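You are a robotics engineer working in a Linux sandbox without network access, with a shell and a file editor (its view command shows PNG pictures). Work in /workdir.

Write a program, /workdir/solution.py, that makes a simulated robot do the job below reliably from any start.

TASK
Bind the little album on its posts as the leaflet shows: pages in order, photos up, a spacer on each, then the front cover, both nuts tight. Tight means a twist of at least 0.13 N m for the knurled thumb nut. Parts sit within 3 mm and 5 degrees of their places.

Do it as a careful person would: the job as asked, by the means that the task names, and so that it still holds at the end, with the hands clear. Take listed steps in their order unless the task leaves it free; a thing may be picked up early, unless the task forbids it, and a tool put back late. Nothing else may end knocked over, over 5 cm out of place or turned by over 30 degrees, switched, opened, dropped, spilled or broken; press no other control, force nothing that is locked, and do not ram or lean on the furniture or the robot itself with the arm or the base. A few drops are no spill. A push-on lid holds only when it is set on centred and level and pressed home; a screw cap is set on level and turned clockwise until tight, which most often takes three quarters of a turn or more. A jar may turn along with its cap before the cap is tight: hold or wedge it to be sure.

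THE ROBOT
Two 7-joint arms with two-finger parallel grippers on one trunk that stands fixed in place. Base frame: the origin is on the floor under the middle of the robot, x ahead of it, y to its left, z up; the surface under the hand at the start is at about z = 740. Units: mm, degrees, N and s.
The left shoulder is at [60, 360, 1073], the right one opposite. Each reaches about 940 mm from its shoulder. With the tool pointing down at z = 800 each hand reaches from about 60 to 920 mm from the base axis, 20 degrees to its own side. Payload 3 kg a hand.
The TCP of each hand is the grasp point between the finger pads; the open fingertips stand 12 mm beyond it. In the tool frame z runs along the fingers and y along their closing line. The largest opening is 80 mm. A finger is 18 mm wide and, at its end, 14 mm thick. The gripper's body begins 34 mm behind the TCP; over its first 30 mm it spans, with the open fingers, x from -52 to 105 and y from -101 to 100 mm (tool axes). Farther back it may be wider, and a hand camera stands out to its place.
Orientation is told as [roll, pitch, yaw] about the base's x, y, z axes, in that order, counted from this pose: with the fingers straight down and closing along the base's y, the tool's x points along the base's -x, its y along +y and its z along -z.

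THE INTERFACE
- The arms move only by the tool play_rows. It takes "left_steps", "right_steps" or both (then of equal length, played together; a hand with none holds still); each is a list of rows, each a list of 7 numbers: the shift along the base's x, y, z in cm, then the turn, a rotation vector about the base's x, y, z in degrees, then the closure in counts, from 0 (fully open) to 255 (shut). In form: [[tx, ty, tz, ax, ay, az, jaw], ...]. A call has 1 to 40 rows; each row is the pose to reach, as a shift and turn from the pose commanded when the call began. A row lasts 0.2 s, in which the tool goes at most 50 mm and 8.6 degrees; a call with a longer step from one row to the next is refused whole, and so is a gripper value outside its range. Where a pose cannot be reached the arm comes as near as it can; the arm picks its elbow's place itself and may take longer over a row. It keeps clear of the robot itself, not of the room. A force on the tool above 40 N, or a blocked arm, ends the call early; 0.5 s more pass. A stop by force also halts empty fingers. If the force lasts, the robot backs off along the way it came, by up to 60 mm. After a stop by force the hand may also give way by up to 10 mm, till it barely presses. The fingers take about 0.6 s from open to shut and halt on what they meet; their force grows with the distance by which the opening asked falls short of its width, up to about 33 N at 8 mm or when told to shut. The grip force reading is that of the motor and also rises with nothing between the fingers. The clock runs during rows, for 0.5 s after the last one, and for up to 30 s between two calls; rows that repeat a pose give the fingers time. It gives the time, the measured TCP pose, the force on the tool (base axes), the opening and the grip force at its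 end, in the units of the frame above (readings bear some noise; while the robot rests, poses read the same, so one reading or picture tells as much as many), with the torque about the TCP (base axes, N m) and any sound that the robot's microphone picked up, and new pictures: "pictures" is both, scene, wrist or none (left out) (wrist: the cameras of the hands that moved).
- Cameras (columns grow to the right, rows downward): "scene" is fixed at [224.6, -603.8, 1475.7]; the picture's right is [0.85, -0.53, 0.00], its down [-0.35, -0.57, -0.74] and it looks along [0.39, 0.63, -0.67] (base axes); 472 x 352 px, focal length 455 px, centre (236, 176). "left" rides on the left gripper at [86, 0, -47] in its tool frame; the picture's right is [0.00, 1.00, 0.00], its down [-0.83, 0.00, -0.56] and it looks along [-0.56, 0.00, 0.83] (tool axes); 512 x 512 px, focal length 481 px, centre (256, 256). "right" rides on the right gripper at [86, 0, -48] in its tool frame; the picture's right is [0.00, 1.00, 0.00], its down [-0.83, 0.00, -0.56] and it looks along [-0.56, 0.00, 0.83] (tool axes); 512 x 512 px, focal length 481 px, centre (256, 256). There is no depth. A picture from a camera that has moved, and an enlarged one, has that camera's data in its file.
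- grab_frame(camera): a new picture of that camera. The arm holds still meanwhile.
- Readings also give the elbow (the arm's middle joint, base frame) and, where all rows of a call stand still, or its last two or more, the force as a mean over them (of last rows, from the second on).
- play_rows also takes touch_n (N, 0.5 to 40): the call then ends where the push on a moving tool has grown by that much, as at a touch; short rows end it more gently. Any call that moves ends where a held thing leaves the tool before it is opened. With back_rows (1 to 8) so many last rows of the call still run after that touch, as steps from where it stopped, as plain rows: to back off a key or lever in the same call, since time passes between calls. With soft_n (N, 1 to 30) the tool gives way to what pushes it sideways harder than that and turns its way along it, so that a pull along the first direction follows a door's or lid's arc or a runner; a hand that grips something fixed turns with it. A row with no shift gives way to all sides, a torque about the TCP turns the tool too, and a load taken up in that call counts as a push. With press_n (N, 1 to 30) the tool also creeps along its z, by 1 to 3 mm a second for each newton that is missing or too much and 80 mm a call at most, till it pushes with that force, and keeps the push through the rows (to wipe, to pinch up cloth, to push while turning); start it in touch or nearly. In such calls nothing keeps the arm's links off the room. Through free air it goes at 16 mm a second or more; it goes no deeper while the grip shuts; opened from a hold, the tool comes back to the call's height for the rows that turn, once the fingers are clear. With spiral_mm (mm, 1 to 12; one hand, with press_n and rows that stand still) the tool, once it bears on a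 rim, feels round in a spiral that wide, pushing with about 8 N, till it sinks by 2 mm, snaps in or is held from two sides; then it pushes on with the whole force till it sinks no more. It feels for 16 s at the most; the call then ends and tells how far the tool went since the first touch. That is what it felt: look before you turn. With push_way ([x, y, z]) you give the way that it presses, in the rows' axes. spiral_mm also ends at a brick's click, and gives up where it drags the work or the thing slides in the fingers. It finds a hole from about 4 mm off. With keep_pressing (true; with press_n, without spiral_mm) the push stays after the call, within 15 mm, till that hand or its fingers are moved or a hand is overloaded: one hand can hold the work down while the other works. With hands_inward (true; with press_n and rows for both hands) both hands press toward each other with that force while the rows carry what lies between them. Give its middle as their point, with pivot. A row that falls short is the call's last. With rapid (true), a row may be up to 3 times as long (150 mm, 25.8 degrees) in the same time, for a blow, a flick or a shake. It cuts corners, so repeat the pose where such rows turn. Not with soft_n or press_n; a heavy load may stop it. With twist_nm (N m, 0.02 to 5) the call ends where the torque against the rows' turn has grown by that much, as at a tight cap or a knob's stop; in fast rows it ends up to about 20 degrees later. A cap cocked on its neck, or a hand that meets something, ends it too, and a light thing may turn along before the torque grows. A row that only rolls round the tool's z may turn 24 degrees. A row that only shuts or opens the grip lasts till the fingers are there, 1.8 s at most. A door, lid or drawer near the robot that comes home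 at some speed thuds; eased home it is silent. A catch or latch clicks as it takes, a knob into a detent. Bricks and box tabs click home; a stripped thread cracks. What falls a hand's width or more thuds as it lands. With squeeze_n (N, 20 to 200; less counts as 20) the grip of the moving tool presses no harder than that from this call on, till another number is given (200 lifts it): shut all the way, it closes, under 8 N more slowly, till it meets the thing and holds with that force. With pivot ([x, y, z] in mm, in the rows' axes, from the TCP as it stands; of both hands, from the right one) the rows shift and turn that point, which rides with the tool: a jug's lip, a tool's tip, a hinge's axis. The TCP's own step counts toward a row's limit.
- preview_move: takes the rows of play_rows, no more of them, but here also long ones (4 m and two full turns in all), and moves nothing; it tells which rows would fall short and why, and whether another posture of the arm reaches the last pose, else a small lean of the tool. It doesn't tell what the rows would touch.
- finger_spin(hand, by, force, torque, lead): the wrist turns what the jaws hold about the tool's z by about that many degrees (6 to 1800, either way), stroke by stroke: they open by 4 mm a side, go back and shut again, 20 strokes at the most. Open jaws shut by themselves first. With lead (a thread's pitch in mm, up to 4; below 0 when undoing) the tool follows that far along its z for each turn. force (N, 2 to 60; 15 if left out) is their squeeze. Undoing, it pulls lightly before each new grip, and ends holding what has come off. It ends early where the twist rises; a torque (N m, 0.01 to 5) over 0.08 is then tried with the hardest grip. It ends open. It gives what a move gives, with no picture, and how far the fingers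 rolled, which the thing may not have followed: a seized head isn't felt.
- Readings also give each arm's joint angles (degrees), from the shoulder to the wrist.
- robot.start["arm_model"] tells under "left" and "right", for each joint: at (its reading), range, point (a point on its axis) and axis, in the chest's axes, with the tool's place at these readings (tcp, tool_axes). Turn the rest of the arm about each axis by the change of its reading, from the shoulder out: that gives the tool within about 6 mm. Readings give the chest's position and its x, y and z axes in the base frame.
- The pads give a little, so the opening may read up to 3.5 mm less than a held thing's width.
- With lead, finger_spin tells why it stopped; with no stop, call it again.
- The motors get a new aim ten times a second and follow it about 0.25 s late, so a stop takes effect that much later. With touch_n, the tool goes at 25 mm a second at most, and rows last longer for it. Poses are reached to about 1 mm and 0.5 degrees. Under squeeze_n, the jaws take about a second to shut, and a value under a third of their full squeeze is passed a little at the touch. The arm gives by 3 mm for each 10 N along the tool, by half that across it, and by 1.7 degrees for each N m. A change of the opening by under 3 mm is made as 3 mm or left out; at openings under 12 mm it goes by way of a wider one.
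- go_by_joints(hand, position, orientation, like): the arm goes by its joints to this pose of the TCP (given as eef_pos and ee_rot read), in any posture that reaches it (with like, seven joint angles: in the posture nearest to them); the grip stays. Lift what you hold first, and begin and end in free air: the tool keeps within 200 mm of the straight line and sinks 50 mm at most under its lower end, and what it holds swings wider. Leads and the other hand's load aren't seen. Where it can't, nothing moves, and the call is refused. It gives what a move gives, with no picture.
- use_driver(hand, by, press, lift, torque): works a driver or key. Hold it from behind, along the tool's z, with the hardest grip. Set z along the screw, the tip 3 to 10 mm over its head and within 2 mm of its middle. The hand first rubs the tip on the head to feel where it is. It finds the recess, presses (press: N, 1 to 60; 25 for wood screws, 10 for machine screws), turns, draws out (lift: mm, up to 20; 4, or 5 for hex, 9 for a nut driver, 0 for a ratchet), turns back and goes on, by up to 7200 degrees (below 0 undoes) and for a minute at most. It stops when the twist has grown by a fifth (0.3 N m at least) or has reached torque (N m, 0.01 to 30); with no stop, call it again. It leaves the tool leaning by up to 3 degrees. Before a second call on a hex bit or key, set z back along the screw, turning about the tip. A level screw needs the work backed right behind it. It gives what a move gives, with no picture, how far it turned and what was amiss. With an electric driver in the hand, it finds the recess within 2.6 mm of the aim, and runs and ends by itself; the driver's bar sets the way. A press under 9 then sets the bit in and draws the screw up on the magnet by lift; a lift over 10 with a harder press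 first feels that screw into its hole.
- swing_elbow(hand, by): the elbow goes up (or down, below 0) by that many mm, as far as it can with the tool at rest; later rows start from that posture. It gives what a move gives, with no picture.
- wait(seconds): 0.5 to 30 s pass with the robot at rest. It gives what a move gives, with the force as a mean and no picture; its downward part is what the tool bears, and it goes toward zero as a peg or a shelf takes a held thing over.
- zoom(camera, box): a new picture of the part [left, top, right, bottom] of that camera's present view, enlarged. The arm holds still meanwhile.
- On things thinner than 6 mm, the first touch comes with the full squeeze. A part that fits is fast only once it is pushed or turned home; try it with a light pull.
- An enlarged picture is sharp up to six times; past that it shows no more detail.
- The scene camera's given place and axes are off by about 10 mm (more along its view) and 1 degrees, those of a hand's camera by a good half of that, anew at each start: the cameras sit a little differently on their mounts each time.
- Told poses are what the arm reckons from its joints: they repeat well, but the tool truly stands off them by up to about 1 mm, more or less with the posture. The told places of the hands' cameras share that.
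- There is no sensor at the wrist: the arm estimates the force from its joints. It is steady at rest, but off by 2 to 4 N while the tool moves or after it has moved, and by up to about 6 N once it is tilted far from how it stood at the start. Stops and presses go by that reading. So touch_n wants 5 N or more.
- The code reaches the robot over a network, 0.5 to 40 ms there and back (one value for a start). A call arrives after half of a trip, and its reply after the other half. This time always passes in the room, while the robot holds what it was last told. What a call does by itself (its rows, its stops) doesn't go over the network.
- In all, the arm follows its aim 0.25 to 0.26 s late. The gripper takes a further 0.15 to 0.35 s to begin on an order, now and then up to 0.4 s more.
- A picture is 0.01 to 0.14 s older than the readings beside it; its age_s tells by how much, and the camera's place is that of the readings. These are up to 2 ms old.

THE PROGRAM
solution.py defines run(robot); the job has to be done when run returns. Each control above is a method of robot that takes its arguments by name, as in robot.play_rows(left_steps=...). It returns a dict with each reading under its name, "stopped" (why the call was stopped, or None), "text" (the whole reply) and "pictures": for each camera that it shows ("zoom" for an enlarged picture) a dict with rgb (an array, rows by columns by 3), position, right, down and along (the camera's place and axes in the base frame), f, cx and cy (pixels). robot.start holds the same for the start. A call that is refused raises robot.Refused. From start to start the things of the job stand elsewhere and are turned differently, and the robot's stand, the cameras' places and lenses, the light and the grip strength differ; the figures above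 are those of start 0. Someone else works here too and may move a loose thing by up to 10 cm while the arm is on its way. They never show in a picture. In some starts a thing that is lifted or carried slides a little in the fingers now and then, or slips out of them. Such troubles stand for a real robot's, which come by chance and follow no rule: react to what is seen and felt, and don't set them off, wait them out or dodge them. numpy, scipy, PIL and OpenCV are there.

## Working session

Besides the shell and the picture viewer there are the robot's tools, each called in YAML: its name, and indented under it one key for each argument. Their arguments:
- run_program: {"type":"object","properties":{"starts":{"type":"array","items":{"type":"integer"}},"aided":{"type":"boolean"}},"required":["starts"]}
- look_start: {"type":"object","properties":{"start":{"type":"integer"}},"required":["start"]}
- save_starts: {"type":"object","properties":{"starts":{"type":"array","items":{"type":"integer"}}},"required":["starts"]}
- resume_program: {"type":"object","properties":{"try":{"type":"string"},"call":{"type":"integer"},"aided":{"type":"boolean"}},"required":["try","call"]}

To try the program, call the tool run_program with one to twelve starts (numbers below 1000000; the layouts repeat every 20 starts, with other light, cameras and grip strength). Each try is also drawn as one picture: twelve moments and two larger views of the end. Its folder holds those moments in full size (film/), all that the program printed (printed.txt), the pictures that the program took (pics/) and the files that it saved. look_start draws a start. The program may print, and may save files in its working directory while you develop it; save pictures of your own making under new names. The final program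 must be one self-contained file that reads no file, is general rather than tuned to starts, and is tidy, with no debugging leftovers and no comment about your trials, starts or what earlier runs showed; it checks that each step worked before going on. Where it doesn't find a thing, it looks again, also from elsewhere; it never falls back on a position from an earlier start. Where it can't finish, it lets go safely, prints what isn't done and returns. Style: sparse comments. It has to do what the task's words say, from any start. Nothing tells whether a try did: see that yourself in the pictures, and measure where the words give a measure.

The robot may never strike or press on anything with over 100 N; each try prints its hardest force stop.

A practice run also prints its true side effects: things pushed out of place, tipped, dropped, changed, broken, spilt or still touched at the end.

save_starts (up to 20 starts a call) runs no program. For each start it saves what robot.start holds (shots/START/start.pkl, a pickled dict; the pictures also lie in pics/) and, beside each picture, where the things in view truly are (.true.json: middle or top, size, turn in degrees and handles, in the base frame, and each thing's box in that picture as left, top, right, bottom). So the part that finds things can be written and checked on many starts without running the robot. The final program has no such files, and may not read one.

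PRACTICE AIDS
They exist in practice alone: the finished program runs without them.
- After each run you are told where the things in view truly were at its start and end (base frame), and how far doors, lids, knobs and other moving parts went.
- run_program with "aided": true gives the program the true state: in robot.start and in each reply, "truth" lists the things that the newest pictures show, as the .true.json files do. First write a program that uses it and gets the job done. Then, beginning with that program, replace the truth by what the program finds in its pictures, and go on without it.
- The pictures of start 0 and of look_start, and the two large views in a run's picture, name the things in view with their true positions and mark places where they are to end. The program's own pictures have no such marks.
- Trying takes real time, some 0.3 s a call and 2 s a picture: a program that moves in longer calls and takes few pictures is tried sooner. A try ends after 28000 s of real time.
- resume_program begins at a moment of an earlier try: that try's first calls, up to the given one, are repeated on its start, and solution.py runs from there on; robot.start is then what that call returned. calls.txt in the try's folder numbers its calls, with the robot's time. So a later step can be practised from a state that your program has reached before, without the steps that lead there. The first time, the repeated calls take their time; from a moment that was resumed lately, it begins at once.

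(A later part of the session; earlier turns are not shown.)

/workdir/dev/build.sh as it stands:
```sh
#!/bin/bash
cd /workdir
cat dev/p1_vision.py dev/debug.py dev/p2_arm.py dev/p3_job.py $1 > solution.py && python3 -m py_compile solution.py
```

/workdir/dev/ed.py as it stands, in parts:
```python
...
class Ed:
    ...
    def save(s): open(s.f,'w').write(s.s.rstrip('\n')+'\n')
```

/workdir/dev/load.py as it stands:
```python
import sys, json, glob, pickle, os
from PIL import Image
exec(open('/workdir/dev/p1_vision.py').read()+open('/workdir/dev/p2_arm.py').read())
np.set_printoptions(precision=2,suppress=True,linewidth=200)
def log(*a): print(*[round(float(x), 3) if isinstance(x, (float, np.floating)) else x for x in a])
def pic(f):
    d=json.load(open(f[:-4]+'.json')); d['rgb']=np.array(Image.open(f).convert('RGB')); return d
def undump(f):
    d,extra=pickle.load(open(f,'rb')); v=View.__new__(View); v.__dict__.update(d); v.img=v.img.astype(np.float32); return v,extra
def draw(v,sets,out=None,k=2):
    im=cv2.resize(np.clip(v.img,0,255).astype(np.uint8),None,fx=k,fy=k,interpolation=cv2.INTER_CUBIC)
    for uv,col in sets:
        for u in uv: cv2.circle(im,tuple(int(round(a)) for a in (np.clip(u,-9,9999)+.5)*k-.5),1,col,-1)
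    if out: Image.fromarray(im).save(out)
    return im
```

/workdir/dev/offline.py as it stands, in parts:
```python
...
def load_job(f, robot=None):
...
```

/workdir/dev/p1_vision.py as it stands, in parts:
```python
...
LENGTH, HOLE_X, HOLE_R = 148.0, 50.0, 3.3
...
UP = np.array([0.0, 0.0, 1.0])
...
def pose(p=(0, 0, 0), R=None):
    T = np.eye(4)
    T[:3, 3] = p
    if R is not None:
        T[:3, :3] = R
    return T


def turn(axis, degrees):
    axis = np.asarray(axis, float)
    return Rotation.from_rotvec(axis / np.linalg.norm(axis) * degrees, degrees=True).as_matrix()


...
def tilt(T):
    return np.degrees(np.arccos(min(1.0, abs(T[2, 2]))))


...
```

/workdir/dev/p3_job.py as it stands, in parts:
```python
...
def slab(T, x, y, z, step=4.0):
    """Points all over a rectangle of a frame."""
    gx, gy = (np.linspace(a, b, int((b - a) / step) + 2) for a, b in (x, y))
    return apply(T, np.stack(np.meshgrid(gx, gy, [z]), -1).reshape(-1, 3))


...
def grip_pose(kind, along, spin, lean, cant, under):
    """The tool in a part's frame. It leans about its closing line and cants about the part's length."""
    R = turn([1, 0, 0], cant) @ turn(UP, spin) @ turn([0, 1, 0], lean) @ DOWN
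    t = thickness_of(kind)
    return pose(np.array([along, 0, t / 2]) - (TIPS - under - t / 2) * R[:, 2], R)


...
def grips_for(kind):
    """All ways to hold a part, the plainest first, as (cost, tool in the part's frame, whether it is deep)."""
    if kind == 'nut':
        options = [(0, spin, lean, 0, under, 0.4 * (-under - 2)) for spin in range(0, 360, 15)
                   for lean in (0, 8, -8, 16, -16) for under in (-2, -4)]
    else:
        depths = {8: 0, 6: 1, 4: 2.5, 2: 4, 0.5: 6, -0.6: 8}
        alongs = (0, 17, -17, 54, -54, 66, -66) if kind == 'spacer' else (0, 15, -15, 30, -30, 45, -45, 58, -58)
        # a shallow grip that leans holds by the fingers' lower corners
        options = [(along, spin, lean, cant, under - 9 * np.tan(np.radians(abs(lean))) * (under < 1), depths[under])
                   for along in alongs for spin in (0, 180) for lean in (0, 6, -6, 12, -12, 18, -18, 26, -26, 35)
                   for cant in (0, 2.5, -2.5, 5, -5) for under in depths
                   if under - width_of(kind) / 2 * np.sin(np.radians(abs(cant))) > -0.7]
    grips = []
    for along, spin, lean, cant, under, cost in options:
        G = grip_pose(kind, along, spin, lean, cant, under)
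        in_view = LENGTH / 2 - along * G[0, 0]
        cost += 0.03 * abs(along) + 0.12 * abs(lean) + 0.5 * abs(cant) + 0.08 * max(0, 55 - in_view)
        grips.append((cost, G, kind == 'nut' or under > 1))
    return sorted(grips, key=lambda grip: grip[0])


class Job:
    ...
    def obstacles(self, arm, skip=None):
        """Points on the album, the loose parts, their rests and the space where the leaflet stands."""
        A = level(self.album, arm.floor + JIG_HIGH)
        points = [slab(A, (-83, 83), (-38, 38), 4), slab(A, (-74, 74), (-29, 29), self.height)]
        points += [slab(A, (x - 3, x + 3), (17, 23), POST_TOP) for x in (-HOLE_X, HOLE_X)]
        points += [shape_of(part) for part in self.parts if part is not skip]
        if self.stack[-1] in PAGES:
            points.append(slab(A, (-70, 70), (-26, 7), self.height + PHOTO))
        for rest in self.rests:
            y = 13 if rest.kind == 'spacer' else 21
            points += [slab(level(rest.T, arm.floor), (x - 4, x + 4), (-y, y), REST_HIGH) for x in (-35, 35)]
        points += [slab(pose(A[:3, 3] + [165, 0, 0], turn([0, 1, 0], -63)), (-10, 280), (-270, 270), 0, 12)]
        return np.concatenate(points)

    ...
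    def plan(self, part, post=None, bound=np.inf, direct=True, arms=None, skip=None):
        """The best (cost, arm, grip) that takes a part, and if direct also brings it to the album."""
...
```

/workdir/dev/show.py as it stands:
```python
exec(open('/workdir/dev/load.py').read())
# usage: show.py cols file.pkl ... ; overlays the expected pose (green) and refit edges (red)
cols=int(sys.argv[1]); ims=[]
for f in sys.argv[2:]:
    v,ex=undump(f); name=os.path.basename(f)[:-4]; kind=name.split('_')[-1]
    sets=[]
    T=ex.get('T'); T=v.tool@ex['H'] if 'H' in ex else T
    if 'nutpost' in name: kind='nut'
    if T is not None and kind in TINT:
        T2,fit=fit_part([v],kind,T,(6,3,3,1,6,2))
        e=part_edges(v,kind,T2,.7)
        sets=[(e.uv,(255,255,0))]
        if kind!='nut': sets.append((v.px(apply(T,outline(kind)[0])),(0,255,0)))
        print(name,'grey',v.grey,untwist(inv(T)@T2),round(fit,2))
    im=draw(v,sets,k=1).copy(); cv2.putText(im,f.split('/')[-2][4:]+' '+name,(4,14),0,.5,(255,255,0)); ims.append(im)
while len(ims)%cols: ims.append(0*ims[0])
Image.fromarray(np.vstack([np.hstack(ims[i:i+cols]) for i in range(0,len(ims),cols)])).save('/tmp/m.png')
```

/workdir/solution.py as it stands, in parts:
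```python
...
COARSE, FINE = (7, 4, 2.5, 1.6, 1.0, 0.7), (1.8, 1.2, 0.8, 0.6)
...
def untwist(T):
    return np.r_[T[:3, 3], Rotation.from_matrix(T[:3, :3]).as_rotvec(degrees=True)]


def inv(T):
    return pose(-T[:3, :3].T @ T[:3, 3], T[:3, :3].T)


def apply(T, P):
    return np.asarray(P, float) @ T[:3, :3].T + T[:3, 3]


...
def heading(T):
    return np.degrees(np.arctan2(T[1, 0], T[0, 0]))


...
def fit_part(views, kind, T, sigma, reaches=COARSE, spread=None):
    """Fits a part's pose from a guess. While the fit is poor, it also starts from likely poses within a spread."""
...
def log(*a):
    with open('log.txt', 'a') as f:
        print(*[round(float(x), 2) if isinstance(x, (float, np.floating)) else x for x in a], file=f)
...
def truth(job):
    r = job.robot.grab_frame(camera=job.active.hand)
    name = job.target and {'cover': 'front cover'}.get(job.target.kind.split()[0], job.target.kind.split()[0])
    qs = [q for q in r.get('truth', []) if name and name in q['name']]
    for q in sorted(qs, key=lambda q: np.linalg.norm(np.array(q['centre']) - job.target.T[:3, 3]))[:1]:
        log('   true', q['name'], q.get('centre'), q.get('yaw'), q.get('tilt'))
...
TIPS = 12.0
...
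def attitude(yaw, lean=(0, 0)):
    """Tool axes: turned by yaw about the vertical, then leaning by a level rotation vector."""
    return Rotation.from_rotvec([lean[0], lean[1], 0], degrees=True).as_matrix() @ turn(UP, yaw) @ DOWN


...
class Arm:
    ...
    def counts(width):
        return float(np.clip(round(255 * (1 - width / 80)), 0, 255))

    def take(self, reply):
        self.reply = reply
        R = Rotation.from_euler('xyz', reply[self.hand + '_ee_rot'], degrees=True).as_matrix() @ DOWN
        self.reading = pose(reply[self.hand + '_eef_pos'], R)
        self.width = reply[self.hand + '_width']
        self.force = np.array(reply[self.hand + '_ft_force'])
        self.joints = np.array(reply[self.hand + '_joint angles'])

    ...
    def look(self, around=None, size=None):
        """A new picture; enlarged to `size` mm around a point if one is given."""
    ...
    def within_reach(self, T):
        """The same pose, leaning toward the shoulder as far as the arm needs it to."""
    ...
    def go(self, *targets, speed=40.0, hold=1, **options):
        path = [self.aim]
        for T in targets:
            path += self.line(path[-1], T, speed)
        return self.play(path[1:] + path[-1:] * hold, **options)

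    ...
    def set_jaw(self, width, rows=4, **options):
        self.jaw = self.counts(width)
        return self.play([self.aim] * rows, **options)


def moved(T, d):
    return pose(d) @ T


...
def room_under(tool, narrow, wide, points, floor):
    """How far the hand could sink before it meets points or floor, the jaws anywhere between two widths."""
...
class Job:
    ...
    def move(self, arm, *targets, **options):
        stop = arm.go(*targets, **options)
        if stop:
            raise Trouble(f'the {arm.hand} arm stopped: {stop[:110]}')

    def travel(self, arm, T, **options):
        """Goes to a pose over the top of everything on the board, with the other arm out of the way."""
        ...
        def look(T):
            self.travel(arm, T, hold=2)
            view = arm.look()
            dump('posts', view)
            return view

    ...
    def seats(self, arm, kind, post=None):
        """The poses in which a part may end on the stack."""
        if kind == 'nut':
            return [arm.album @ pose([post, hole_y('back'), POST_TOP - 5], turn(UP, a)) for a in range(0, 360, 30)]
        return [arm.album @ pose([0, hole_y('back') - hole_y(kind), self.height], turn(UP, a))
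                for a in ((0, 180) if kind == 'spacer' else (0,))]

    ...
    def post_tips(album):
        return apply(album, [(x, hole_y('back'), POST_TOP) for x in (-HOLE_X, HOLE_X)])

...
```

View /tmp/m.png

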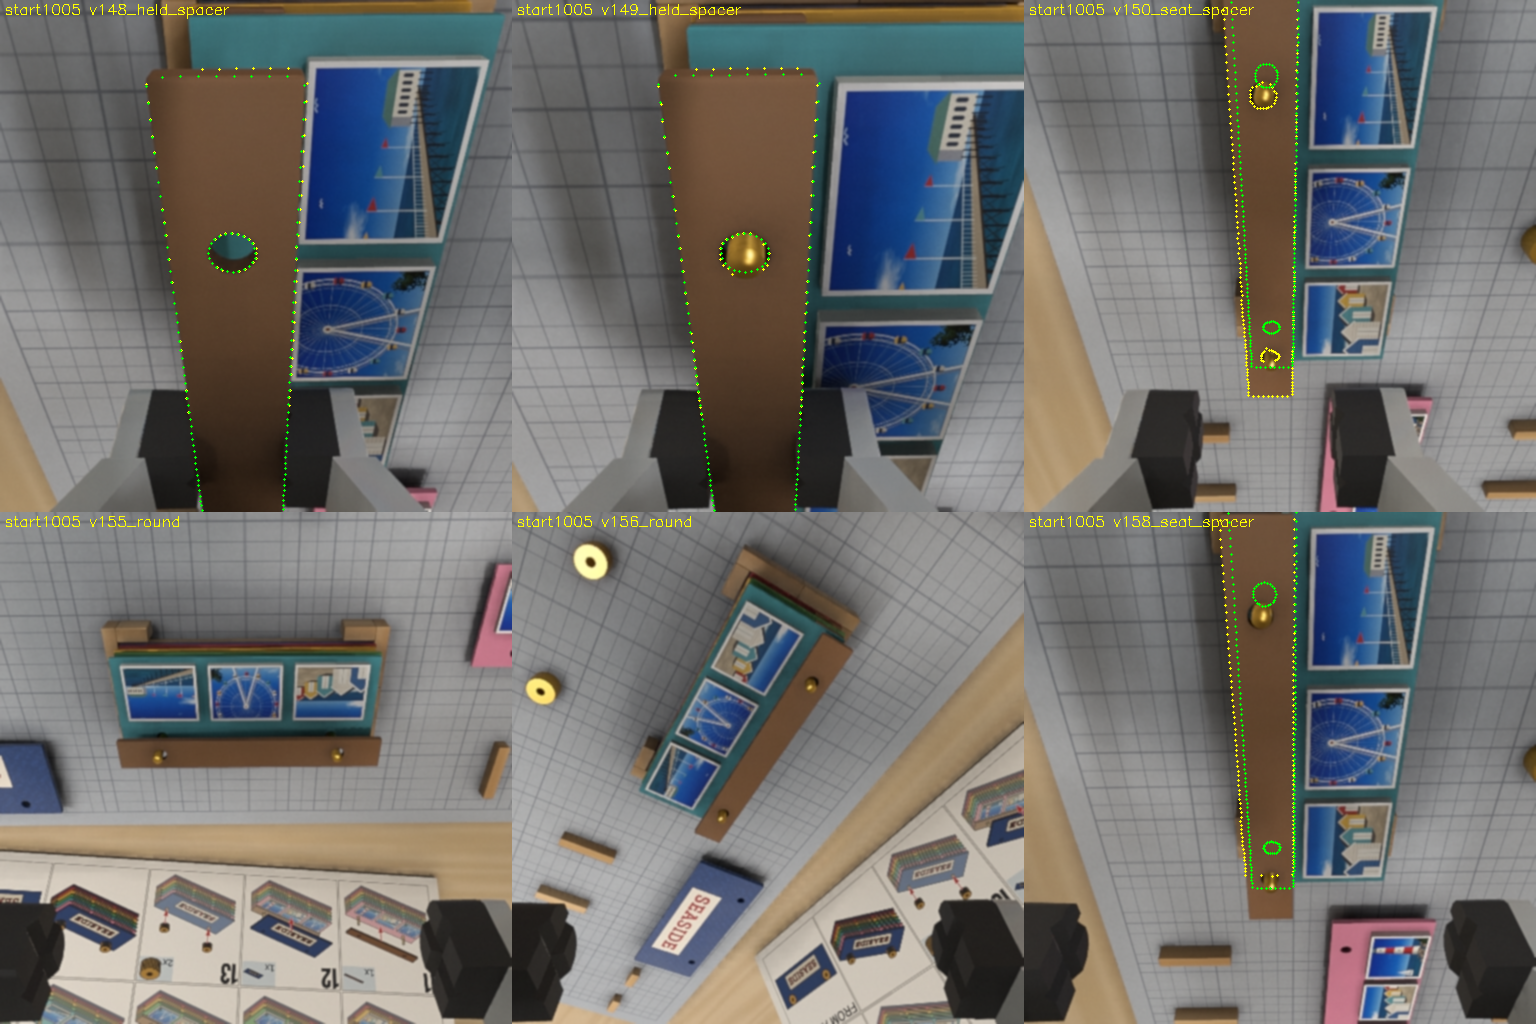

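```bash
cd /workdir; grep -n "" runs/032_start1005/calls.txt | awk 'NR<4' ; grep -nE " (9[5-9][0-9]|10[01][0-9])\.[0-9]" runs/032_start1005/calls.txt | cut -c1-160 | head -70; cat dev/x4.py; cat dev/offline.py
```

```text
1:1 2.4 s play_rows
2:2 4.3 s play_rows
3:3 4.3 s grab_frame
495:495 950.4 s play_rows
496:496 950.5 s grab_frame
497:497 951.7 s play_rows
498:498 951.7 s grab_frame
499:499 953.7 s play_rows
500:500 955.6 s play_rows
501:501 955.6 s grab_frame
502:502 956.7 s play_rows
503:503 962.3 s play_rows
504:504 962.3 s grab_frame
505:505 963.1 s play_rows
506:506 964.3 s play_rows
507:507 965.0 s play_rows
508:508 966.1 s play_rows
509:509 966.9 s play_rows
510:510 968.0 s play_rows
511:511 970.0 s play_rows
512:512 970.0 s grab_frame
513:513 971.0 s play_rows
514:514 972.5 s play_rows
515:515 974.5 s play_rows
516:516 974.5 s grab_frame
517:517 976.7 s play_rows
518:518 978.2 s play_rows
519:519 980.2 s play_rows
520:520 981.9 s play_rows
521:521 983.4 s play_rows
522:522 983.4 s grab_frame
523:523 985.8 s play_rows
524:524 987.1 s play_rows
525:525 989.4 s play_rows
526:526 991.3 s play_rows
527:527 992.8 s play_rows
528:528 992.8 s grab_frame
529:529 995.1 s play_rows
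530:530 996.5 s play_rows
531:531 998.8 s play_rows
532:532 1000.7 s play_rows
533:533 1002.1 s play_rows
534:534 1002.2 s grab_frame
535:535 1004.4 s play_rows
536:536 1005.7 s play_rows
537:537 1007.9 s play_rows
538:538 1009.8 s play_rows
539:539 1011.4 s wait
540:540 1011.4 s grab_frame
541:541 1013.4 s play_rows
542:542 1014.3 s play_rows
543:543 1018.0 s play_rows
544:544 1018.1 s grab_frame

CAL = {25: ([-0.21, 3.05, 0.34, 0.25, -0.35, 0.22], -0.33, 754.12, [-0.55, -3.96, 5.54, -0.58, -0.51, 0.32], 0.24, 754.01, (735, -69)),
       30: ([0.65, 5.79, 1.72, 0.08, -0.12, -0.99], -0.29, 753.74, [1.86, 7.82, 8.77, -0.54, 0.38, -0.44], 0, 753.55, (685, -120)),
       31: ([-2.08, 5.22, -4.27, 0.02, 0.2, -0.65], 0.52, 754.07, [-0.85, -5.39, -4.52, -0.19, -0.95, 0.15], 0.43, 753.66, (735, -19.5)),
       32: ([-1.79, -2.43, -4.75, 0.01, 0.09, 0.33], 0.76, 753.89, [2.76, 4.63, 7.02, -0.15, -0.12, -0.23], 0.82, 754.1, (685.6, -170.4))}
def run(robot):
    import os, re
    c = CAL[int(re.search(r'start(\d+)', os.getcwd()).group(1))]
    robot.start['pictures'] = {h: robot.grab_frame(camera=h)['pictures'][h] for h in SIDE}
    job = Job(robot)
    job.album = pose([*c[6], 766], turn(UP, -90))
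    for arm, (x, err, floor) in zip(job.arms, (c[:3], c[3:6])):
        arm.fix = pose(-err * MOUNT[arm.hand][2, :3]) @ twist(np.array(x)); arm.floor = floor; arm.album = job.album
    job.stack = ['back'] + [k for p in PAGES for k in (p, 'spacer')] + ['cover']; job.height = 42.0
    bx, by = c[6][0] - 40, c[6][1]
    job.rests = [Part(k, pose([bx + x, by + y, 764], turn(UP, a))) for k, x, y, a in
                 [('red', x, y, -90) for x in (-110, 0, 110) for y in (-210, 210)] + [('spacer', -130, 0, -90)] + [('spacer', 60, y, 0) for y in (-380, -325, 325, 380)]]
    job.survey()
    near, far = sorted(job.arms, key=lambda arm: np.linalg.norm(arm.shoulder - job.album[:3, 3]))
    for arm in job.arms:
        job.travel(arm, pose([430, 470 * arm.side, 1060], attitude(0)))
        log('parked', arm.joints)
        for by_ in ():
            arm.take(robot.swing_elbow(hand=arm.hand, by=by_)); log('swung', arm.joints)
        arm.unwind()
    for arm in (far, near):
        job.find_posts(arm)
    def nuts(tag):
        r = robot.grab_frame(camera=job.active.hand)
        log(tag, [(q['centre'], q['tilt']) for q in r.get('truth', []) if 'nut' in q['name']])
    for post in (-HOLE_X, HOLE_X):
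        nut = min((p for p in job.parts if p.kind == 'nut'), key=lambda p: p.T[0, 3])
        job.target = nut
        _, arm, G = job.plan(nut, post)
        G = G @ pose([0, 0, -4.5])
        try:
            job.approach(arm, nut, G, 30); job.pick(arm, nut)
            job.turn_over(arm, nut); job.put_back(job.active, nut)
            job.search(nut, post); nuts('flipped')
            job.add('nut', post)
        except Trouble as t:
            log('FAIL', t); postmortem(job)
            return
        nuts('end')
_stroke = Job.stroke
_count = [0]
def _s(arm, T, G, half, shut=True, feel=False):
    if not shut:
        raise StopIteration
    return _stroke(arm, T, G, half, shut, feel)
Job.stroke = staticmethod(_s)
_tighten = Job.tighten
def _t(self, nut, post):
    try:
        _tighten(self, nut, post)
    except StopIteration:
        self.let_go(self.active, 'nut')
Job.tighten = _t
exec(open('/workdir/dev/load.py').read()+open('/workdir/dev/p3_job.py').read())
import time
def dump(*a,**k): pass
def truth(j): pass
def load_job(f, robot=None):
    d=pickle.load(open(f,'rb'))
    job=Job.__new__(Job); job.robot=robot
    def mk(c,x):
        o=c.__new__(c); o.__dict__.update(x); return o
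    job.__dict__.update({k:v for k,v in d.items() if k[0]!='_'})
    job.parts=[mk(Part,x) for x in d['_parts']]; job.rests=[mk(Part,x) for x in d['_rests']]
    job.arms=[mk(Arm,x) for x in d['_arms']]; job.active=job.arms[d['_active']]
    job.target=job.parts[d['_target']] if d['_target'] is not None else None
    return job
```

```bash
cd /workdir; python3 dev/drops.py 032 2>/dev/null | grep -A3 1017 | cut -c1-200 | tail -20; grep -n "DROP" runs/032_start1017/log.txt | tail -2; tail -n 90 runs/032_start1017/log.txt | cut -c1-190 | grep -v "^   state\|^  at"
```

```text
   1017 684 [-38, 0, 64] [-50.0, 0.0, 2.0] -90.0 0 1 1 
   1017 684 [-9, -162, 41] [-4.0, -169.0, 2.0] 88.0 0 0 1 
   1017 684 [8, 1, 81] [3.0, 1.0, 45.0] -91.0 0 0 1 
cover 15 easy 6
   1014 734 [1, -111, 80] [7.0, -116.0, 37.0] -89.0 27 0 1 
   1019 584 [0, -2, 82] [-66.0, 14.0, 10.0] -91.0 16 2 1 
--
   1017 684 [-31, 44, 81] [-43.0, 43.0, 5.0] -105.0 0 8 9 FAIL
   1019 584 [-54, -40, 81] [nan, nan, nan] None None 0 0 FAIL
   2000 685 [-23, 66, 82] [-27.0, 69.0, 59.0] -51.0 179 0 1 FAIL
   2003 585 [19, -50, 91] [nan, nan, nan] None None 0 0 FAIL
336:DROP cover 27 31 [684.28 -20.17 834.21]
348:DROP nut 7 16 [652.97  23.24 834.53]
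   true knurled thumb nut [641.0, 25.0, 759.0] -112.0 0
nut None  25 t 1399.6
shove nut left -25.64 46 [616.13  24.04 775.25] [631.13  24.04 775.25] 0.0
  shoved [630.87  25.27 775.26] None
[229][230][231]  found nut [648.63  23.65 754.02] 0.0 0.0 1.7
   true knurled thumb nut [648.0, 25.0, 759.0] -112.0 0
TROUBLE the nut could not be picked up
[232]   truth knurled thumb nut [648.0, 25.0, 759.0] -112.0 0
   truth knurled thumb nut [580.0, -55.0, 759.0] -90.0 0
[233][234][235]  found nut [648.26  23.73 754.23] 0.0 0.0 1.69
   true knurled thumb nut [648.0, 25.0, 759.0] -112.0 0
nut None  25 t 1443.6
TROUBLE the nut is out of reach
[236]   truth knurled thumb nut [648.0, 25.0, 759.0] -112.0 0
   truth knurled thumb nut [580.0, -55.0, 759.0] -90.0 0
[237][238][239]  found nut [648.33  23.62 754.26] 0.0 0.0 1.69
   true knurled thumb nut [648.0, 25.0, 759.0] -112.0 0
[240][241]  unwound [  1.7 -29.2 -17.2 148.2  -9.6  60.   -8.7] [-0.15 -0.   -0.18  0.07 -0.2   0.01] None
[242]parts [('nut', 648, 24, 754), ('nut', 580, -56, 754)]
nut None  25 t 1482.3
TROUBLE the nut is out of reach
[243]   truth knurled thumb nut [648.0, 25.0, 759.0] -112.0 0
   truth knurled thumb nut [580.0, -55.0, 759.0] -90.0 0
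[244][245][246]  found nut [647.56  23.98 753.59] 0.0 0.0 1.64
   true knurled thumb nut [648.0, 25.0, 759.0] -112.0 0
nut None  25 t 1498.0
TROUBLE the nut is out of reach
[247]   truth knurled thumb nut [648.0, 25.0, 759.0] -112.0 0
   truth knurled thumb nut [580.0, -55.0, 759.0] -90.0 0
[248][249][250]  found nut [647.58  23.93 753.19] 0.0 0.0 1.61
   true knurled thumb nut [648.0, 25.0, 759.0] -112.0 0
nut None  25 t 1518.0
TROUBLE the nut is out of reach
[251]   truth knurled thumb nut [648.0, 25.0, 759.0] -112.0 0
   truth knurled thumb nut [580.0, -55.0, 759.0] -90.0 0
[252][253][254]  found nut [647.66  23.93 753.2 ] 0.0 0.0 1.65
   true knurled thumb nut [648.0, 25.0, 759.0] -112.0 0
[255][256][257]parts [('nut', 648, 24, 753), ('nut', 580, -56, 754)]
nut None  25 t 1559.4
TROUBLE the nut is out of reach
[258]   truth knurled thumb nut [648.0, 25.0, 759.0] -112.0 0
   truth knurled thumb nut [580.0, -55.0, 759.0] -90.0 0
[259][260][261]  found nut [647.63  23.93 753.05] 0.0 0.0 1.6
   true knurled thumb nut [648.0, 25.0, 759.0] -112.0 0
nut None  25 t 1575.1
TROUBLE the nut is out of reach
[262]   truth knurled thumb nut [648.0, 25.0, 759.0] -112.0 0
   truth knurled thumb nut [580.0, -55.0, 759.0] -90.0 0
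[263][264][265]  found nut [647.49  23.75 753.1 ] 0.0 0.0 1.61
   true knurled thumb nut [648.0, 25.0, 759.0] -112.0 0
nut None  25 t 1595.8
TROUBLE the nut is out of reach
[266]   truth knurled thumb nut [648.0, 25.0, 759.0] -112.0 0
   truth knurled thumb nut [580.0, -55.0, 759.0] -90.0 0
[267][268][269]  found nut [647.64  23.85 753.3 ] 0.0 0.0 1.68
   true knurled thumb nut [648.0, 25.0, 759.0] -112.0 0
[270][271][272]parts [('nut', 648, 24, 753), ('nut', 580, -56, 754)]
nut None  25 t 1635.6
TROUBLE the nut is out of reach
[273]   truth knurled thumb nut [648.0, 25.0, 759.0] -112.0 0
   truth knurled thumb nut [580.0, -55.0, 759.0] -90.0 0
Traceback (most recent call last):
  File "solution.py", line 1924, in run
    job.bind()
    ~~~~~~~~^^
  File "solution.py", line 1910, in bind
    first = self.add('nut', -HOLE_X)
  File "solution.py", line 1885, in add
    raise Trouble(f'the {name_of(kind)} could not be put on')
<run_path>.Trouble: the nut could not be put on

FAIL the nut could not be put on
```

```bash
cd /workdir; sed -n 348,395p runs/032_start1017/log.txt | cut -c1-190 | grep -v "^   state\|^  at"; python3 dev/show.py 3 runs/032_start1017/v20[5-7]*.pkl runs/032_start1017/v23[3-5]*.pkl; ls runs/032_start1017/*.pkl | grep state | tail -12
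```

```text
DROP nut 7 16 [652.97  23.24 834.53]
TROUBLE the left arm stopped: dropped for practice
[204]   truth knurled thumb nut [641.0, 23.0, 759.0] -105.0 0
   truth knurled thumb nut [580.0, -55.0, 759.0] -90.0 0
[205][206][207]  found nut [641.16  21.86 754.34] 0.0 0.0 1.78
   true knurled thumb nut [641.0, 23.0, 759.0] -105.0 0
nut None  25 t 1183.7
shove nut right 19.99 46 [633.51  51.86 774.32] [633.51  31.86 774.32] 0.0
  shoved [633.37  32.1  775.03] None
[208][209][210]  found nut [640.99   9.81 752.99] 0.0 0.0 1.77
   true knurled thumb nut [642.0, 11.0, 759.0] -112.0 0
nut None  25 t 1217.3
shove nut left 19.68 46 [633.34  39.81 775.25] [633.34  24.81 775.25] 0.0
  shoved [633.79  25.   775.17] None
[211][212][213]  found nut [641.64   2.62 754.64] 0.0 0.0 1.81
   true knurled thumb nut [642.0, 4.0, 759.0] -112.0 0
nut None  25 t 1250.2
shove nut left 18.39 46 [633.99 -27.38 775.25] [633.99  -7.38 775.25] 0.0
  shoved [634.12  -6.53 774.93] None
[214][215][216]  found nut [641.92  14.6  754.19] 0.0 0.0 1.81
   true knurled thumb nut [642.0, 16.0, 759.0] -112.0 0
nut None  25 t 1278.2
shove nut left -6.88 39 [634.27 -15.4  775.25] [634.27   4.6  775.25] 0.0
  shoved [634.26   4.67 775.48] None
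[217][218][219]  found nut [641.92  26.13 754.3 ] 0.0 0.0 1.8
   true knurled thumb nut [642.0, 27.0, 759.0] -113.0 0
nut None  25 t 1306.1
shove nut left -7.4 39 [634.27  -3.87 775.25] [634.27  11.13 775.25] 0.0
  shoved [633.78   9.51 775.39] None
[220][221][222]  found nut [641.21  28.07 754.04] 0.0 0.0 1.8
   true knurled thumb nut [641.0, 29.0, 759.0] -112.0 0
nut None  25 t 1333.6
shove nut right -7.63 39 [633.56  -1.93 774.32] [633.56  13.07 774.32] 0.0
  shoved [633.33   9.88 775.09] stopped in row 8 (right hand): the force on the tool changed by as much as was a
[223][224][225]  found nut [639.73  31.25 753.1 ] 0.0 0.0 1.75
   true knurled thumb nut [640.0, 32.0, 759.0] -113.0 0
nut None  25 t 1366.6
shove nut left -10.54 40 [632.08  61.25 775.25] [632.08  46.25 775.25] 0.0
  shoved [631.6   46.64 774.37] None
[226][227][228]  found nut [641.13  24.04 754.4 ] 0.0 0.0 1.83
   true knurled thumb nut [641.0, 25.0, 759.0] -112.0 0
nut None  25 t 1399.6
shove nut left -25.64 46 [616.13  24.04 775.25] [631.13  24.04 775.25] 0.0
  shoved [630.87  25.27 775.26] None
[229][230][231]  found nut [648.63  23.65 754.02] 0.0 0.0 1.7
   true knurled thumb nut [648.0, 25.0, 759.0] -112.0 0
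runs/032_start1017/state_168.6.pkl
runs/032_start1017/state_229.0.pkl
runs/032_start1017/state_337.7.pkl
runs/032_start1017/state_395.2.pkl
runs/032_start1017/state_471.4.pkl
runs/032_start1017/state_520.9.pkl
runs/032_start1017/state_590.6.pkl
runs/032_start1017/state_661.6.pkl
runs/032_start1017/state_747.1.pkl
runs/032_start1017/state_839.8.pkl
runs/032_start1017/state_908.2.pkl
runs/032_start1017/state_963.3.pkl
```

View /tmp/m.png

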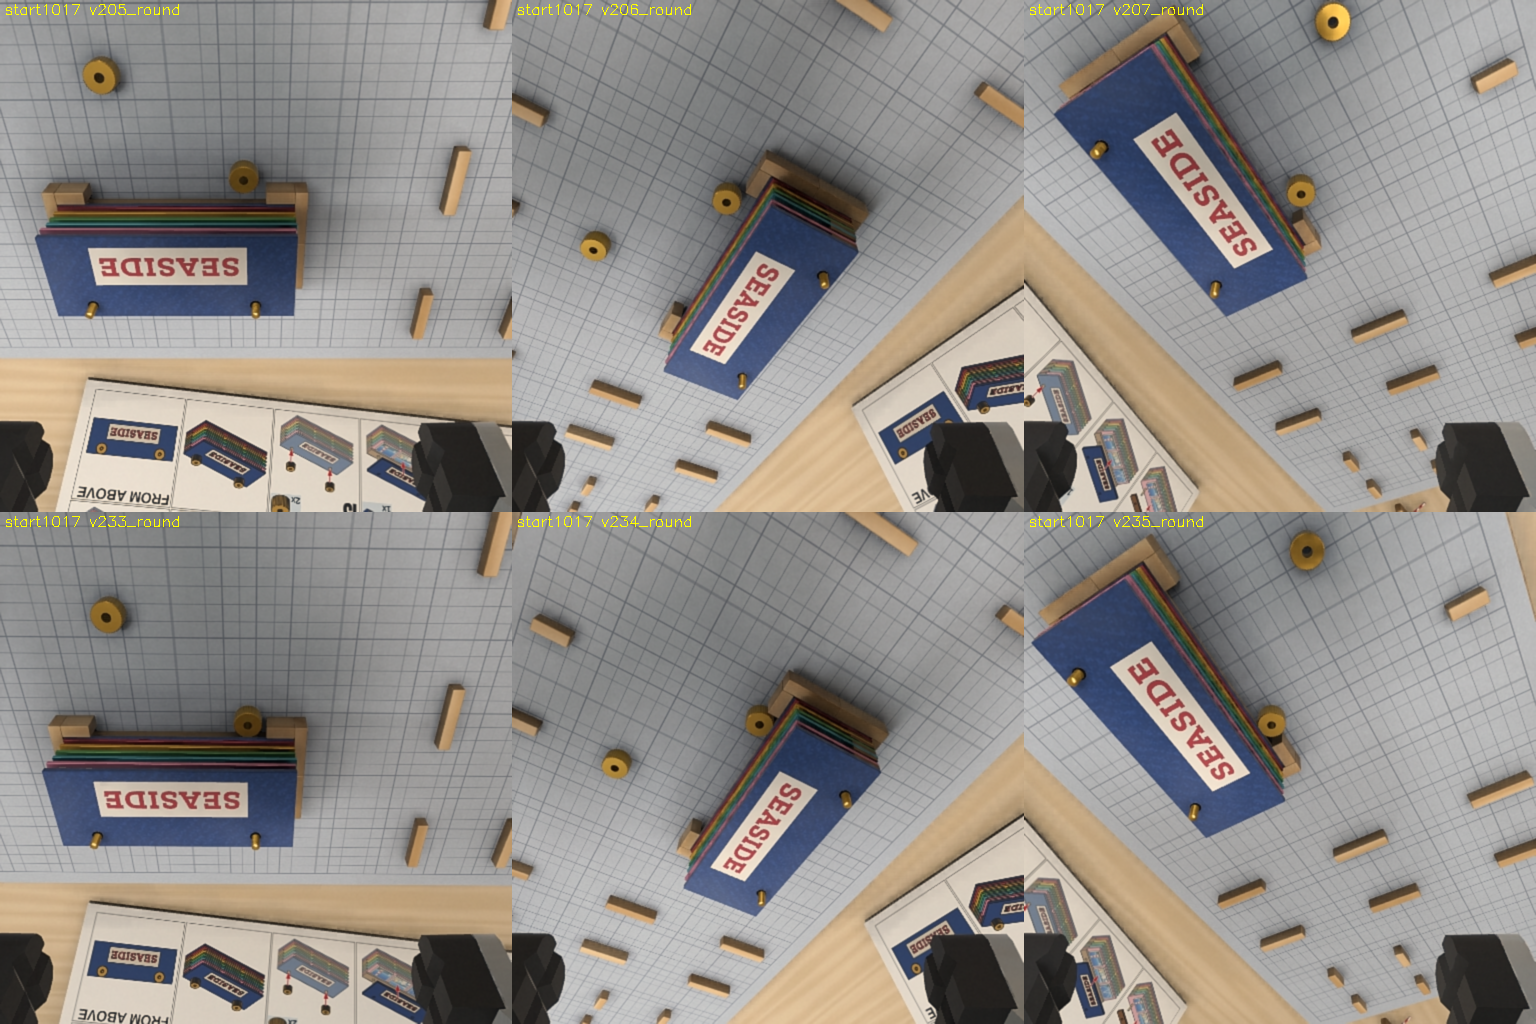

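```bash
cd /workdir; cp dev/p3_job.py dev/p3_v7.py; cp dev/p2_arm.py dev/p2_v7.py; cp dev/p1_vision.py dev/p1_v7.py
cat > /tmp/e1.py <<'EOF'
import sys; sys.path.insert(0,'dev'); from ed import Ed
e=Ed('p3_job.py')
e.sub("""        options = [(0, spin, lean, 0, under, 0.4 * (-under - 2)) for spin in range(0, 360, 15)
                   for lean in (0, 8, -8, 16, -16) for under in (-2, -4)]
""","""        options = [(along, spin, lean, 0, under, 0.4 * (-under - 2) + abs(along)) for along in (0, 4, -4)
                   for spin in range(0, 360, 15) for lean in (0, 8, -8, 16, -16, 26, -26, 35) for under in (-2, -4, -6)]
""")
e.sub("""        G = grip_pose(kind, along, spin, lean, cant, under)
        in_view = LENGTH / 2 - along * G[0, 0]
        cost += 0.03 * abs(along) + 0.12 * abs(lean) + 0.5 * abs(cant) + 0.08 * max(0, 55 - in_view)
        grips.append((cost, G, kind == 'nut' or under > 1))
""","""        G = grip_pose(kind, along, 0, lean, cant, under)
        in_view = LENGTH / 2 - along * G[0, 0]
        cost += 0.03 * abs(along) + 0.12 * abs(lean) + 0.5 * abs(cant) + 0.08 * max(0, 55 - in_view)
        grips.append((cost, pose(R=turn(UP, spin)) @ G, kind == 'nut' or under > 1))
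""")
e.sub("""        points = [slab(A, (-83, 83), (-38, 38), 4), slab(A, (-74, 74), (-29, 29), self.height)]
""","""        points = [slab(A, (-74, 74), (-29, 29), self.height)] + [slab(A, x, (-38, 38), 4) for x in ((-83, -52), (52, 83))]
""")
e.save()
EOF
python3 /tmp/e1.py
cat > /tmp/t1.py <<'EOF'
exec(open('/workdir/dev/offline.py').read())
import glob
f=sorted(glob.glob('/workdir/runs/032_start1017/state_1*.pkl'),key=lambda s:float(s.split('_')[-1][:-4]))
f=[x for x in f if float(x.split('_')[-1][:-4])>1400][0]
job=load_job(f); job.futile=[]
nut=job.target
A=job.album
print(A[:3,3], job.height, nut.T[:3,3])
ys=range(-110,111,10)
for x in (-60,-52,-48,-44,-40,-38,-36,-20,0,20,38,40,44,48,52,60,70):
    row=''
    for y in ys:
        if abs(x)<36 and abs(y)<92: row+='  . '; continue
        nut.T=pose([A[0,3]+x,A[1,3]+y,754])
        t=time.time(); c,arm,G=job.plan(nut,-HOLE_X,25)
        row+= '  X ' if arm is None else '%3d%s'%(tilt(G),arm.hand[0])
    print('%4d'%x,row, round(time.time()-t,2),flush=True)
EOF
timeout 550 python3 /tmp/t1.py
```

```text
[684.84 -20.05 766.25] 42.0 [648.63  23.65 754.02]
 -60   8r  8r  8r  8r  8r  8r  8r  8r  8r  8r  8r  8l  8l  8l  8l  8l  8l  8l  8l  8l  8l  8r  8l 1.13
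 -52   8r  8r  8r  8r  8r  8r  8r  8r  8r  8r  8r  8r  8r  8r  8r  8r  8r  8r  8r  8r  8l  8l  8l 1.22
 -48   8r  8r  8r 15r 15r 15r 15r 15r 15r 15r 15r 15r 15r 15r 15r 15r 15r 15r 15r 15r  8r  8l  8l 1.81
 -44   8r  8r 15r 15r 15r 15r 15r 15r 15r 15r 15r 15r 15r 15r 15r 15r 15r 15r 15r 15r 15r  8l  8l 1.99
 -40   8r  8r 15r 25l  X  34r 34r 34r 34r  8r  8r  8r  8r  8r 34l 34l 34l 34l 34l 25r 15r  8l  8l 2.05
```

```bash
cd /workdir; nproc; sed -i 's/^ys=.*/ys=range(-100,101,20)/; s/^for x in (-60.*/for x in eval(sys.argv[1]):/' /tmp/t1.py
(for a in "(-38,-36)" "(-20,0,20)" "(38,42)" "(48,60)"; do timeout 500 python3 /tmp/t1.py "$a" > "/tmp/t1_$a.txt" 2>&1 & done; wait); cat /tmp/t1_*.txt
```

```text
2
[684.84 -20.05 766.25] 42.0 [648.63  23.65 754.02]
 -20   8r  .   .   .   .   .   .   .   .   .   7l 5.64
   0   8r  .   .   .   .   .   .   .   .   .   8l 5.39
  20   8r  .   .   .   .   .   .   .   .   .   8l 12.88
[684.84 -20.05 766.25] 42.0 [648.63  23.65 754.02]
 -38   8r 15r  X   X   8r  8r  8r  X   X  34l 15r 3.85
 -36   8r 34l  X   X  15r 15r 15r  X   X  25l 15r 2.52
[684.84 -20.05 766.25] 42.0 [648.63  23.65 754.02]
  38   8r 25r  X   X   X   X   X   X   X  25l  8l 7.48
  42   8r 25r  X   X   X   X   X   X   X  15l  8l 3.57
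[684.84 -20.05 766.25] 42.0 [648.63  23.65 754.02]
  48   8r 15r  X   X   X   X   X   X   X  25l  8l 6.01
  60   8r 15r 15r  X   X   X   X   X   X  15l  8l 5.39
```

```bash
cd /workdir; cat > dev/mkhook.py <<'EOF'
# usage: mkhook.py state.pkl body.py out.py : a hook that rebuilds the job from a state and runs body(job, robot)
import sys, base64, zlib
b=base64.b64encode(zlib.compress(open(sys.argv[1],'rb').read())).decode()
open(sys.argv[3],'w').write('''

def _load(robot):
    import base64, zlib, pickle
    d=pickle.loads(zlib.decompress(base64.b64decode(%r)))
    job=Job.__new__(Job); job.robot=robot
    def mk(c,x):
        o=c.__new__(c); o.__dict__.update(x); return o
    job.__dict__.update({k:v for k,v in d.items() if k[0]!='_'})
    job.parts=[mk(Part,x) for x in d['_parts']]; job.rests=[mk(Part,x) for x in d['_rests']]
    job.arms=[mk(Arm,x) for x in d['_arms']]; job.active=job.arms[d['_active']]
    job.target=job.parts[d['_target']] if d['_target'] is not None else None
    r=robot.wait(seconds=0.5)
    robot.start.setdefault('pictures',{})
    for a in job.arms:
        a.robot=robot; a.take(r)
        robot.start[a.hand+'_joint angles']=[10*a.side*a.side,0,0,125,0,55,14]
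    return job
def run(robot):
    job=_load(robot)
    try:
        body(job, robot)
    except Exception:
        log(__import__('traceback').format_exc())
''' % b + open(sys.argv[2]).read())
EOF
cat > /tmp/b1.py <<'EOF'
def body(job, robot):
    arm, part = job.active, job.target
    kind='spacer'
    seat = max(job.seats(arm, kind), key=lambda T: T[:3, 0] @ part.T[:3, 0])
    R = attitude(heading(seat) + 90 + 90 * arm.side * np.sign(seat[1, 0]))
    above = arm.within_reach(pose(apply(seat, [0, 0, 90]), R))
    def see():
        arm.jaw = arm.counts(80)
        job.travel(arm, above)
        view = arm.look()
        T, fit = max((fit_part([view], kind, X, (2, 2, 3, 2, 2, 2), FINE, (2, 2, 8, 8, 6, 1)) for X in (seat, part.T)), key=lambda f: f[1])
        log('  seat', untwist(inv(seat) @ T), fit); truth(job)
        part.T = T
        return T
    T = see()
    for force, drag in ((7,0),(12,0),(18,0),(10,1),(25,0),(20,1)):
        spot = apply(T, [0, 0, 4])
        R2 = arm.within_reach(pose(spot, R))[:3, :3]
        touch = pose(spot - TIPS * R2[:, 2], R2)
        depth = room_under(touch, 0, 0, job.post_tips(arm.album), seat[2, 3] + 4 - 1.5)
        arm.set_jaw(0)
        job.move(arm, moved(touch, 40 * UP), moved(touch, 8 * UP), speed=20)
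        stop = arm.go(moved(touch, -depth * UP), speed=2, touch_n=force)
        log('push', force, drag, depth, (arm.tool - touch)[:3, 3], arm.force, stop)
        if drag:
            arm.aim = moved(arm.aim, -2 * UP)
            stop = arm.go(moved(arm.aim, 1.5 * (seat - T)[:3, 3] * [1, 1, 0]), speed=0.5, press_n=force)
            log('drag', (arm.tool - touch)[:3, 3], arm.force, stop)
            arm.aim = arm.tool
        job.move(arm, moved(touch, 60 * UP), speed=20)
        T = see()
        if (T - seat)[2, 3] < 3:
            break
EOF
python3 dev/mkhook.py runs/032_start1005/state_1011.4.pkl /tmp/b1.py dev/x5.py; bash dev/build.sh dev/x5.py; python3 -m py_compile solution.py && echo ok
```

```text
ok
```

resume_program:
  try: "032_start1005"
  call: 540
  aided: true

```text
start 1005: the program ran to its end; ended at 1054 s after 33 calls; force stops 0; side effects: none; picture: runs/033_start1005/film.png
truly, at the start (base frame, mm): red album page middle [695.0, -280.0, 767.0], turned -90.0 degrees; spacer strip middle [755.0, 255.0, 766.0], turned 0.0 degrees; yellow album page middle [585.0, 140.0, 767.0], turned -90.0 degrees; spacer strip middle [755.0, 310.0, 766.0], turned 0.0 degrees; green album page middle [805.0, 140.0, 767.0], turned -90.0 degrees; spacer strip middle [755.0, -395.0, 766.0], turned 0.0 degrees; teal album page middle [585.0, -280.0, 767.0], turned -90.0 degrees; spacer strip middle [755.0, -450.0, 766.0], turned 0.0 degrees; pink album page middle [695.0, 140.0, 767.0], turned -90.0 degrees; spacer strip middle [565.0, -70.0, 766.0], turned -90.0 degrees; front cover middle [805.0, -280.0, 766.0], turned -90.0 degrees; knurled thumb nut middle [630.0, -35.0, 759.0], turned -90.0 degrees; knurled thumb nut middle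 [627.0, -124.0, 759.0], turned 14.0 degrees; grey project board middle [695.0, -70.0, 755.0], turned -90.0 degrees; back cover middle [735.0, -70.0, 792.0], turned -90.0 degrees
truly, at the end (base frame, mm): red album page middle [736.0, -69.0, 773.0], turned -90.0 degrees; spacer strip middle [755.0, -70.0, 795.0], turned -90.0 degrees; yellow album page middle [736.0, -70.0, 780.0], turned -90.0 degrees; spacer strip middle [755.0, 310.0, 766.0], turned 0.0 degrees; green album page middle [735.0, -69.0, 787.0], turned -90.0 degrees; teal album page middle [735.0, -70.0, 794.0], turned -90.0 degrees; pink album page middle [694.0, 140.0, 767.0], turned -90.0 degrees; spacer strip middle [756.0, -69.0, 775.0], turned -90.0 degrees; front cover middle [806.0, -280.0, 766.0], turned -90.0 degrees; knurled thumb nut middle [630.0, -35.0, 759.0], turned -90.0 degrees; knurled thumb nut middle [627.0, -124.0, 759.0], turned 14.0 degrees; back cover middle [736.0, -69.0, 792.0], turned -90.0 degrees; grey project board middle [695.0, -70.0, 755.0], turned -90.0 degrees; album leaflet middle [1006.0, -123.0, 873.0], turned -96.0 degrees
```

```bash
cd /workdir; cut -c1-220 runs/033_start1005/log.txt
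```

```text
  seat [ 1.73 -0.83 14.13 -1.96 -0.39  0.09] 0.89
   true spacer strip [756.0, -68.0, 810.0] -90.0 0
push 7 0 15.63 [-0.06 -0.27  0.14] [0.  1.2 1. ] stopped in row 8 (right hand): the force on the tool changed by as much as was asked; the commanded pose now lies on the row's line, as far along as the tool got
  seat [ 1.89 -1.15 14.11 -1.76 -0.31 -0.03] 0.91
   true spacer strip [756.0, -68.0, 810.0] -90.0 0
push 12 0 15.6 [0.17 0.55 0.43] [ 0.5 -0.2  1.5] stopped in row 9 (right hand): the force on the tool changed by as much as was asked; the commanded pose now lies on the row's line, as far along as the tool got
  seat [ 1.52 -1.32 14.71 -1.58  0.09 -0.  ] 0.92
   true spacer strip [756.0, -68.0, 810.0] -90.0 0
push 18 0 16.21 [ 0.45  0.25 -0.29] [-0.1 -1.2  1.2] stopped in row 12 (right hand): the force on the tool changed by as much as was asked; the commanded pose now lies on the row's line, as far along as the tool got
  seat [ 1.37  0.22 15.27 -1.62 -0.05 -0.02] 0.9
   true spacer strip [755.0, -68.0, 810.0] -90.0 0
push 10 1 16.76 [-0.38 -0.36 -0.79] [-1.1  0.6  0.6] stopped in row 10 (right hand): the force on the tool changed by as much as was asked; the commanded pose now lies on the row's line, as far along as the tool got
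drag [ -0.38  -1.36 -15.49] [-4.2 -0.5  9.5] None
  seat [-0.34 -0.24  1.03  0.08 -0.1  -0.45] 0.92
   true spacer strip [755.0, -70.0, 795.0] -90.0 0
```

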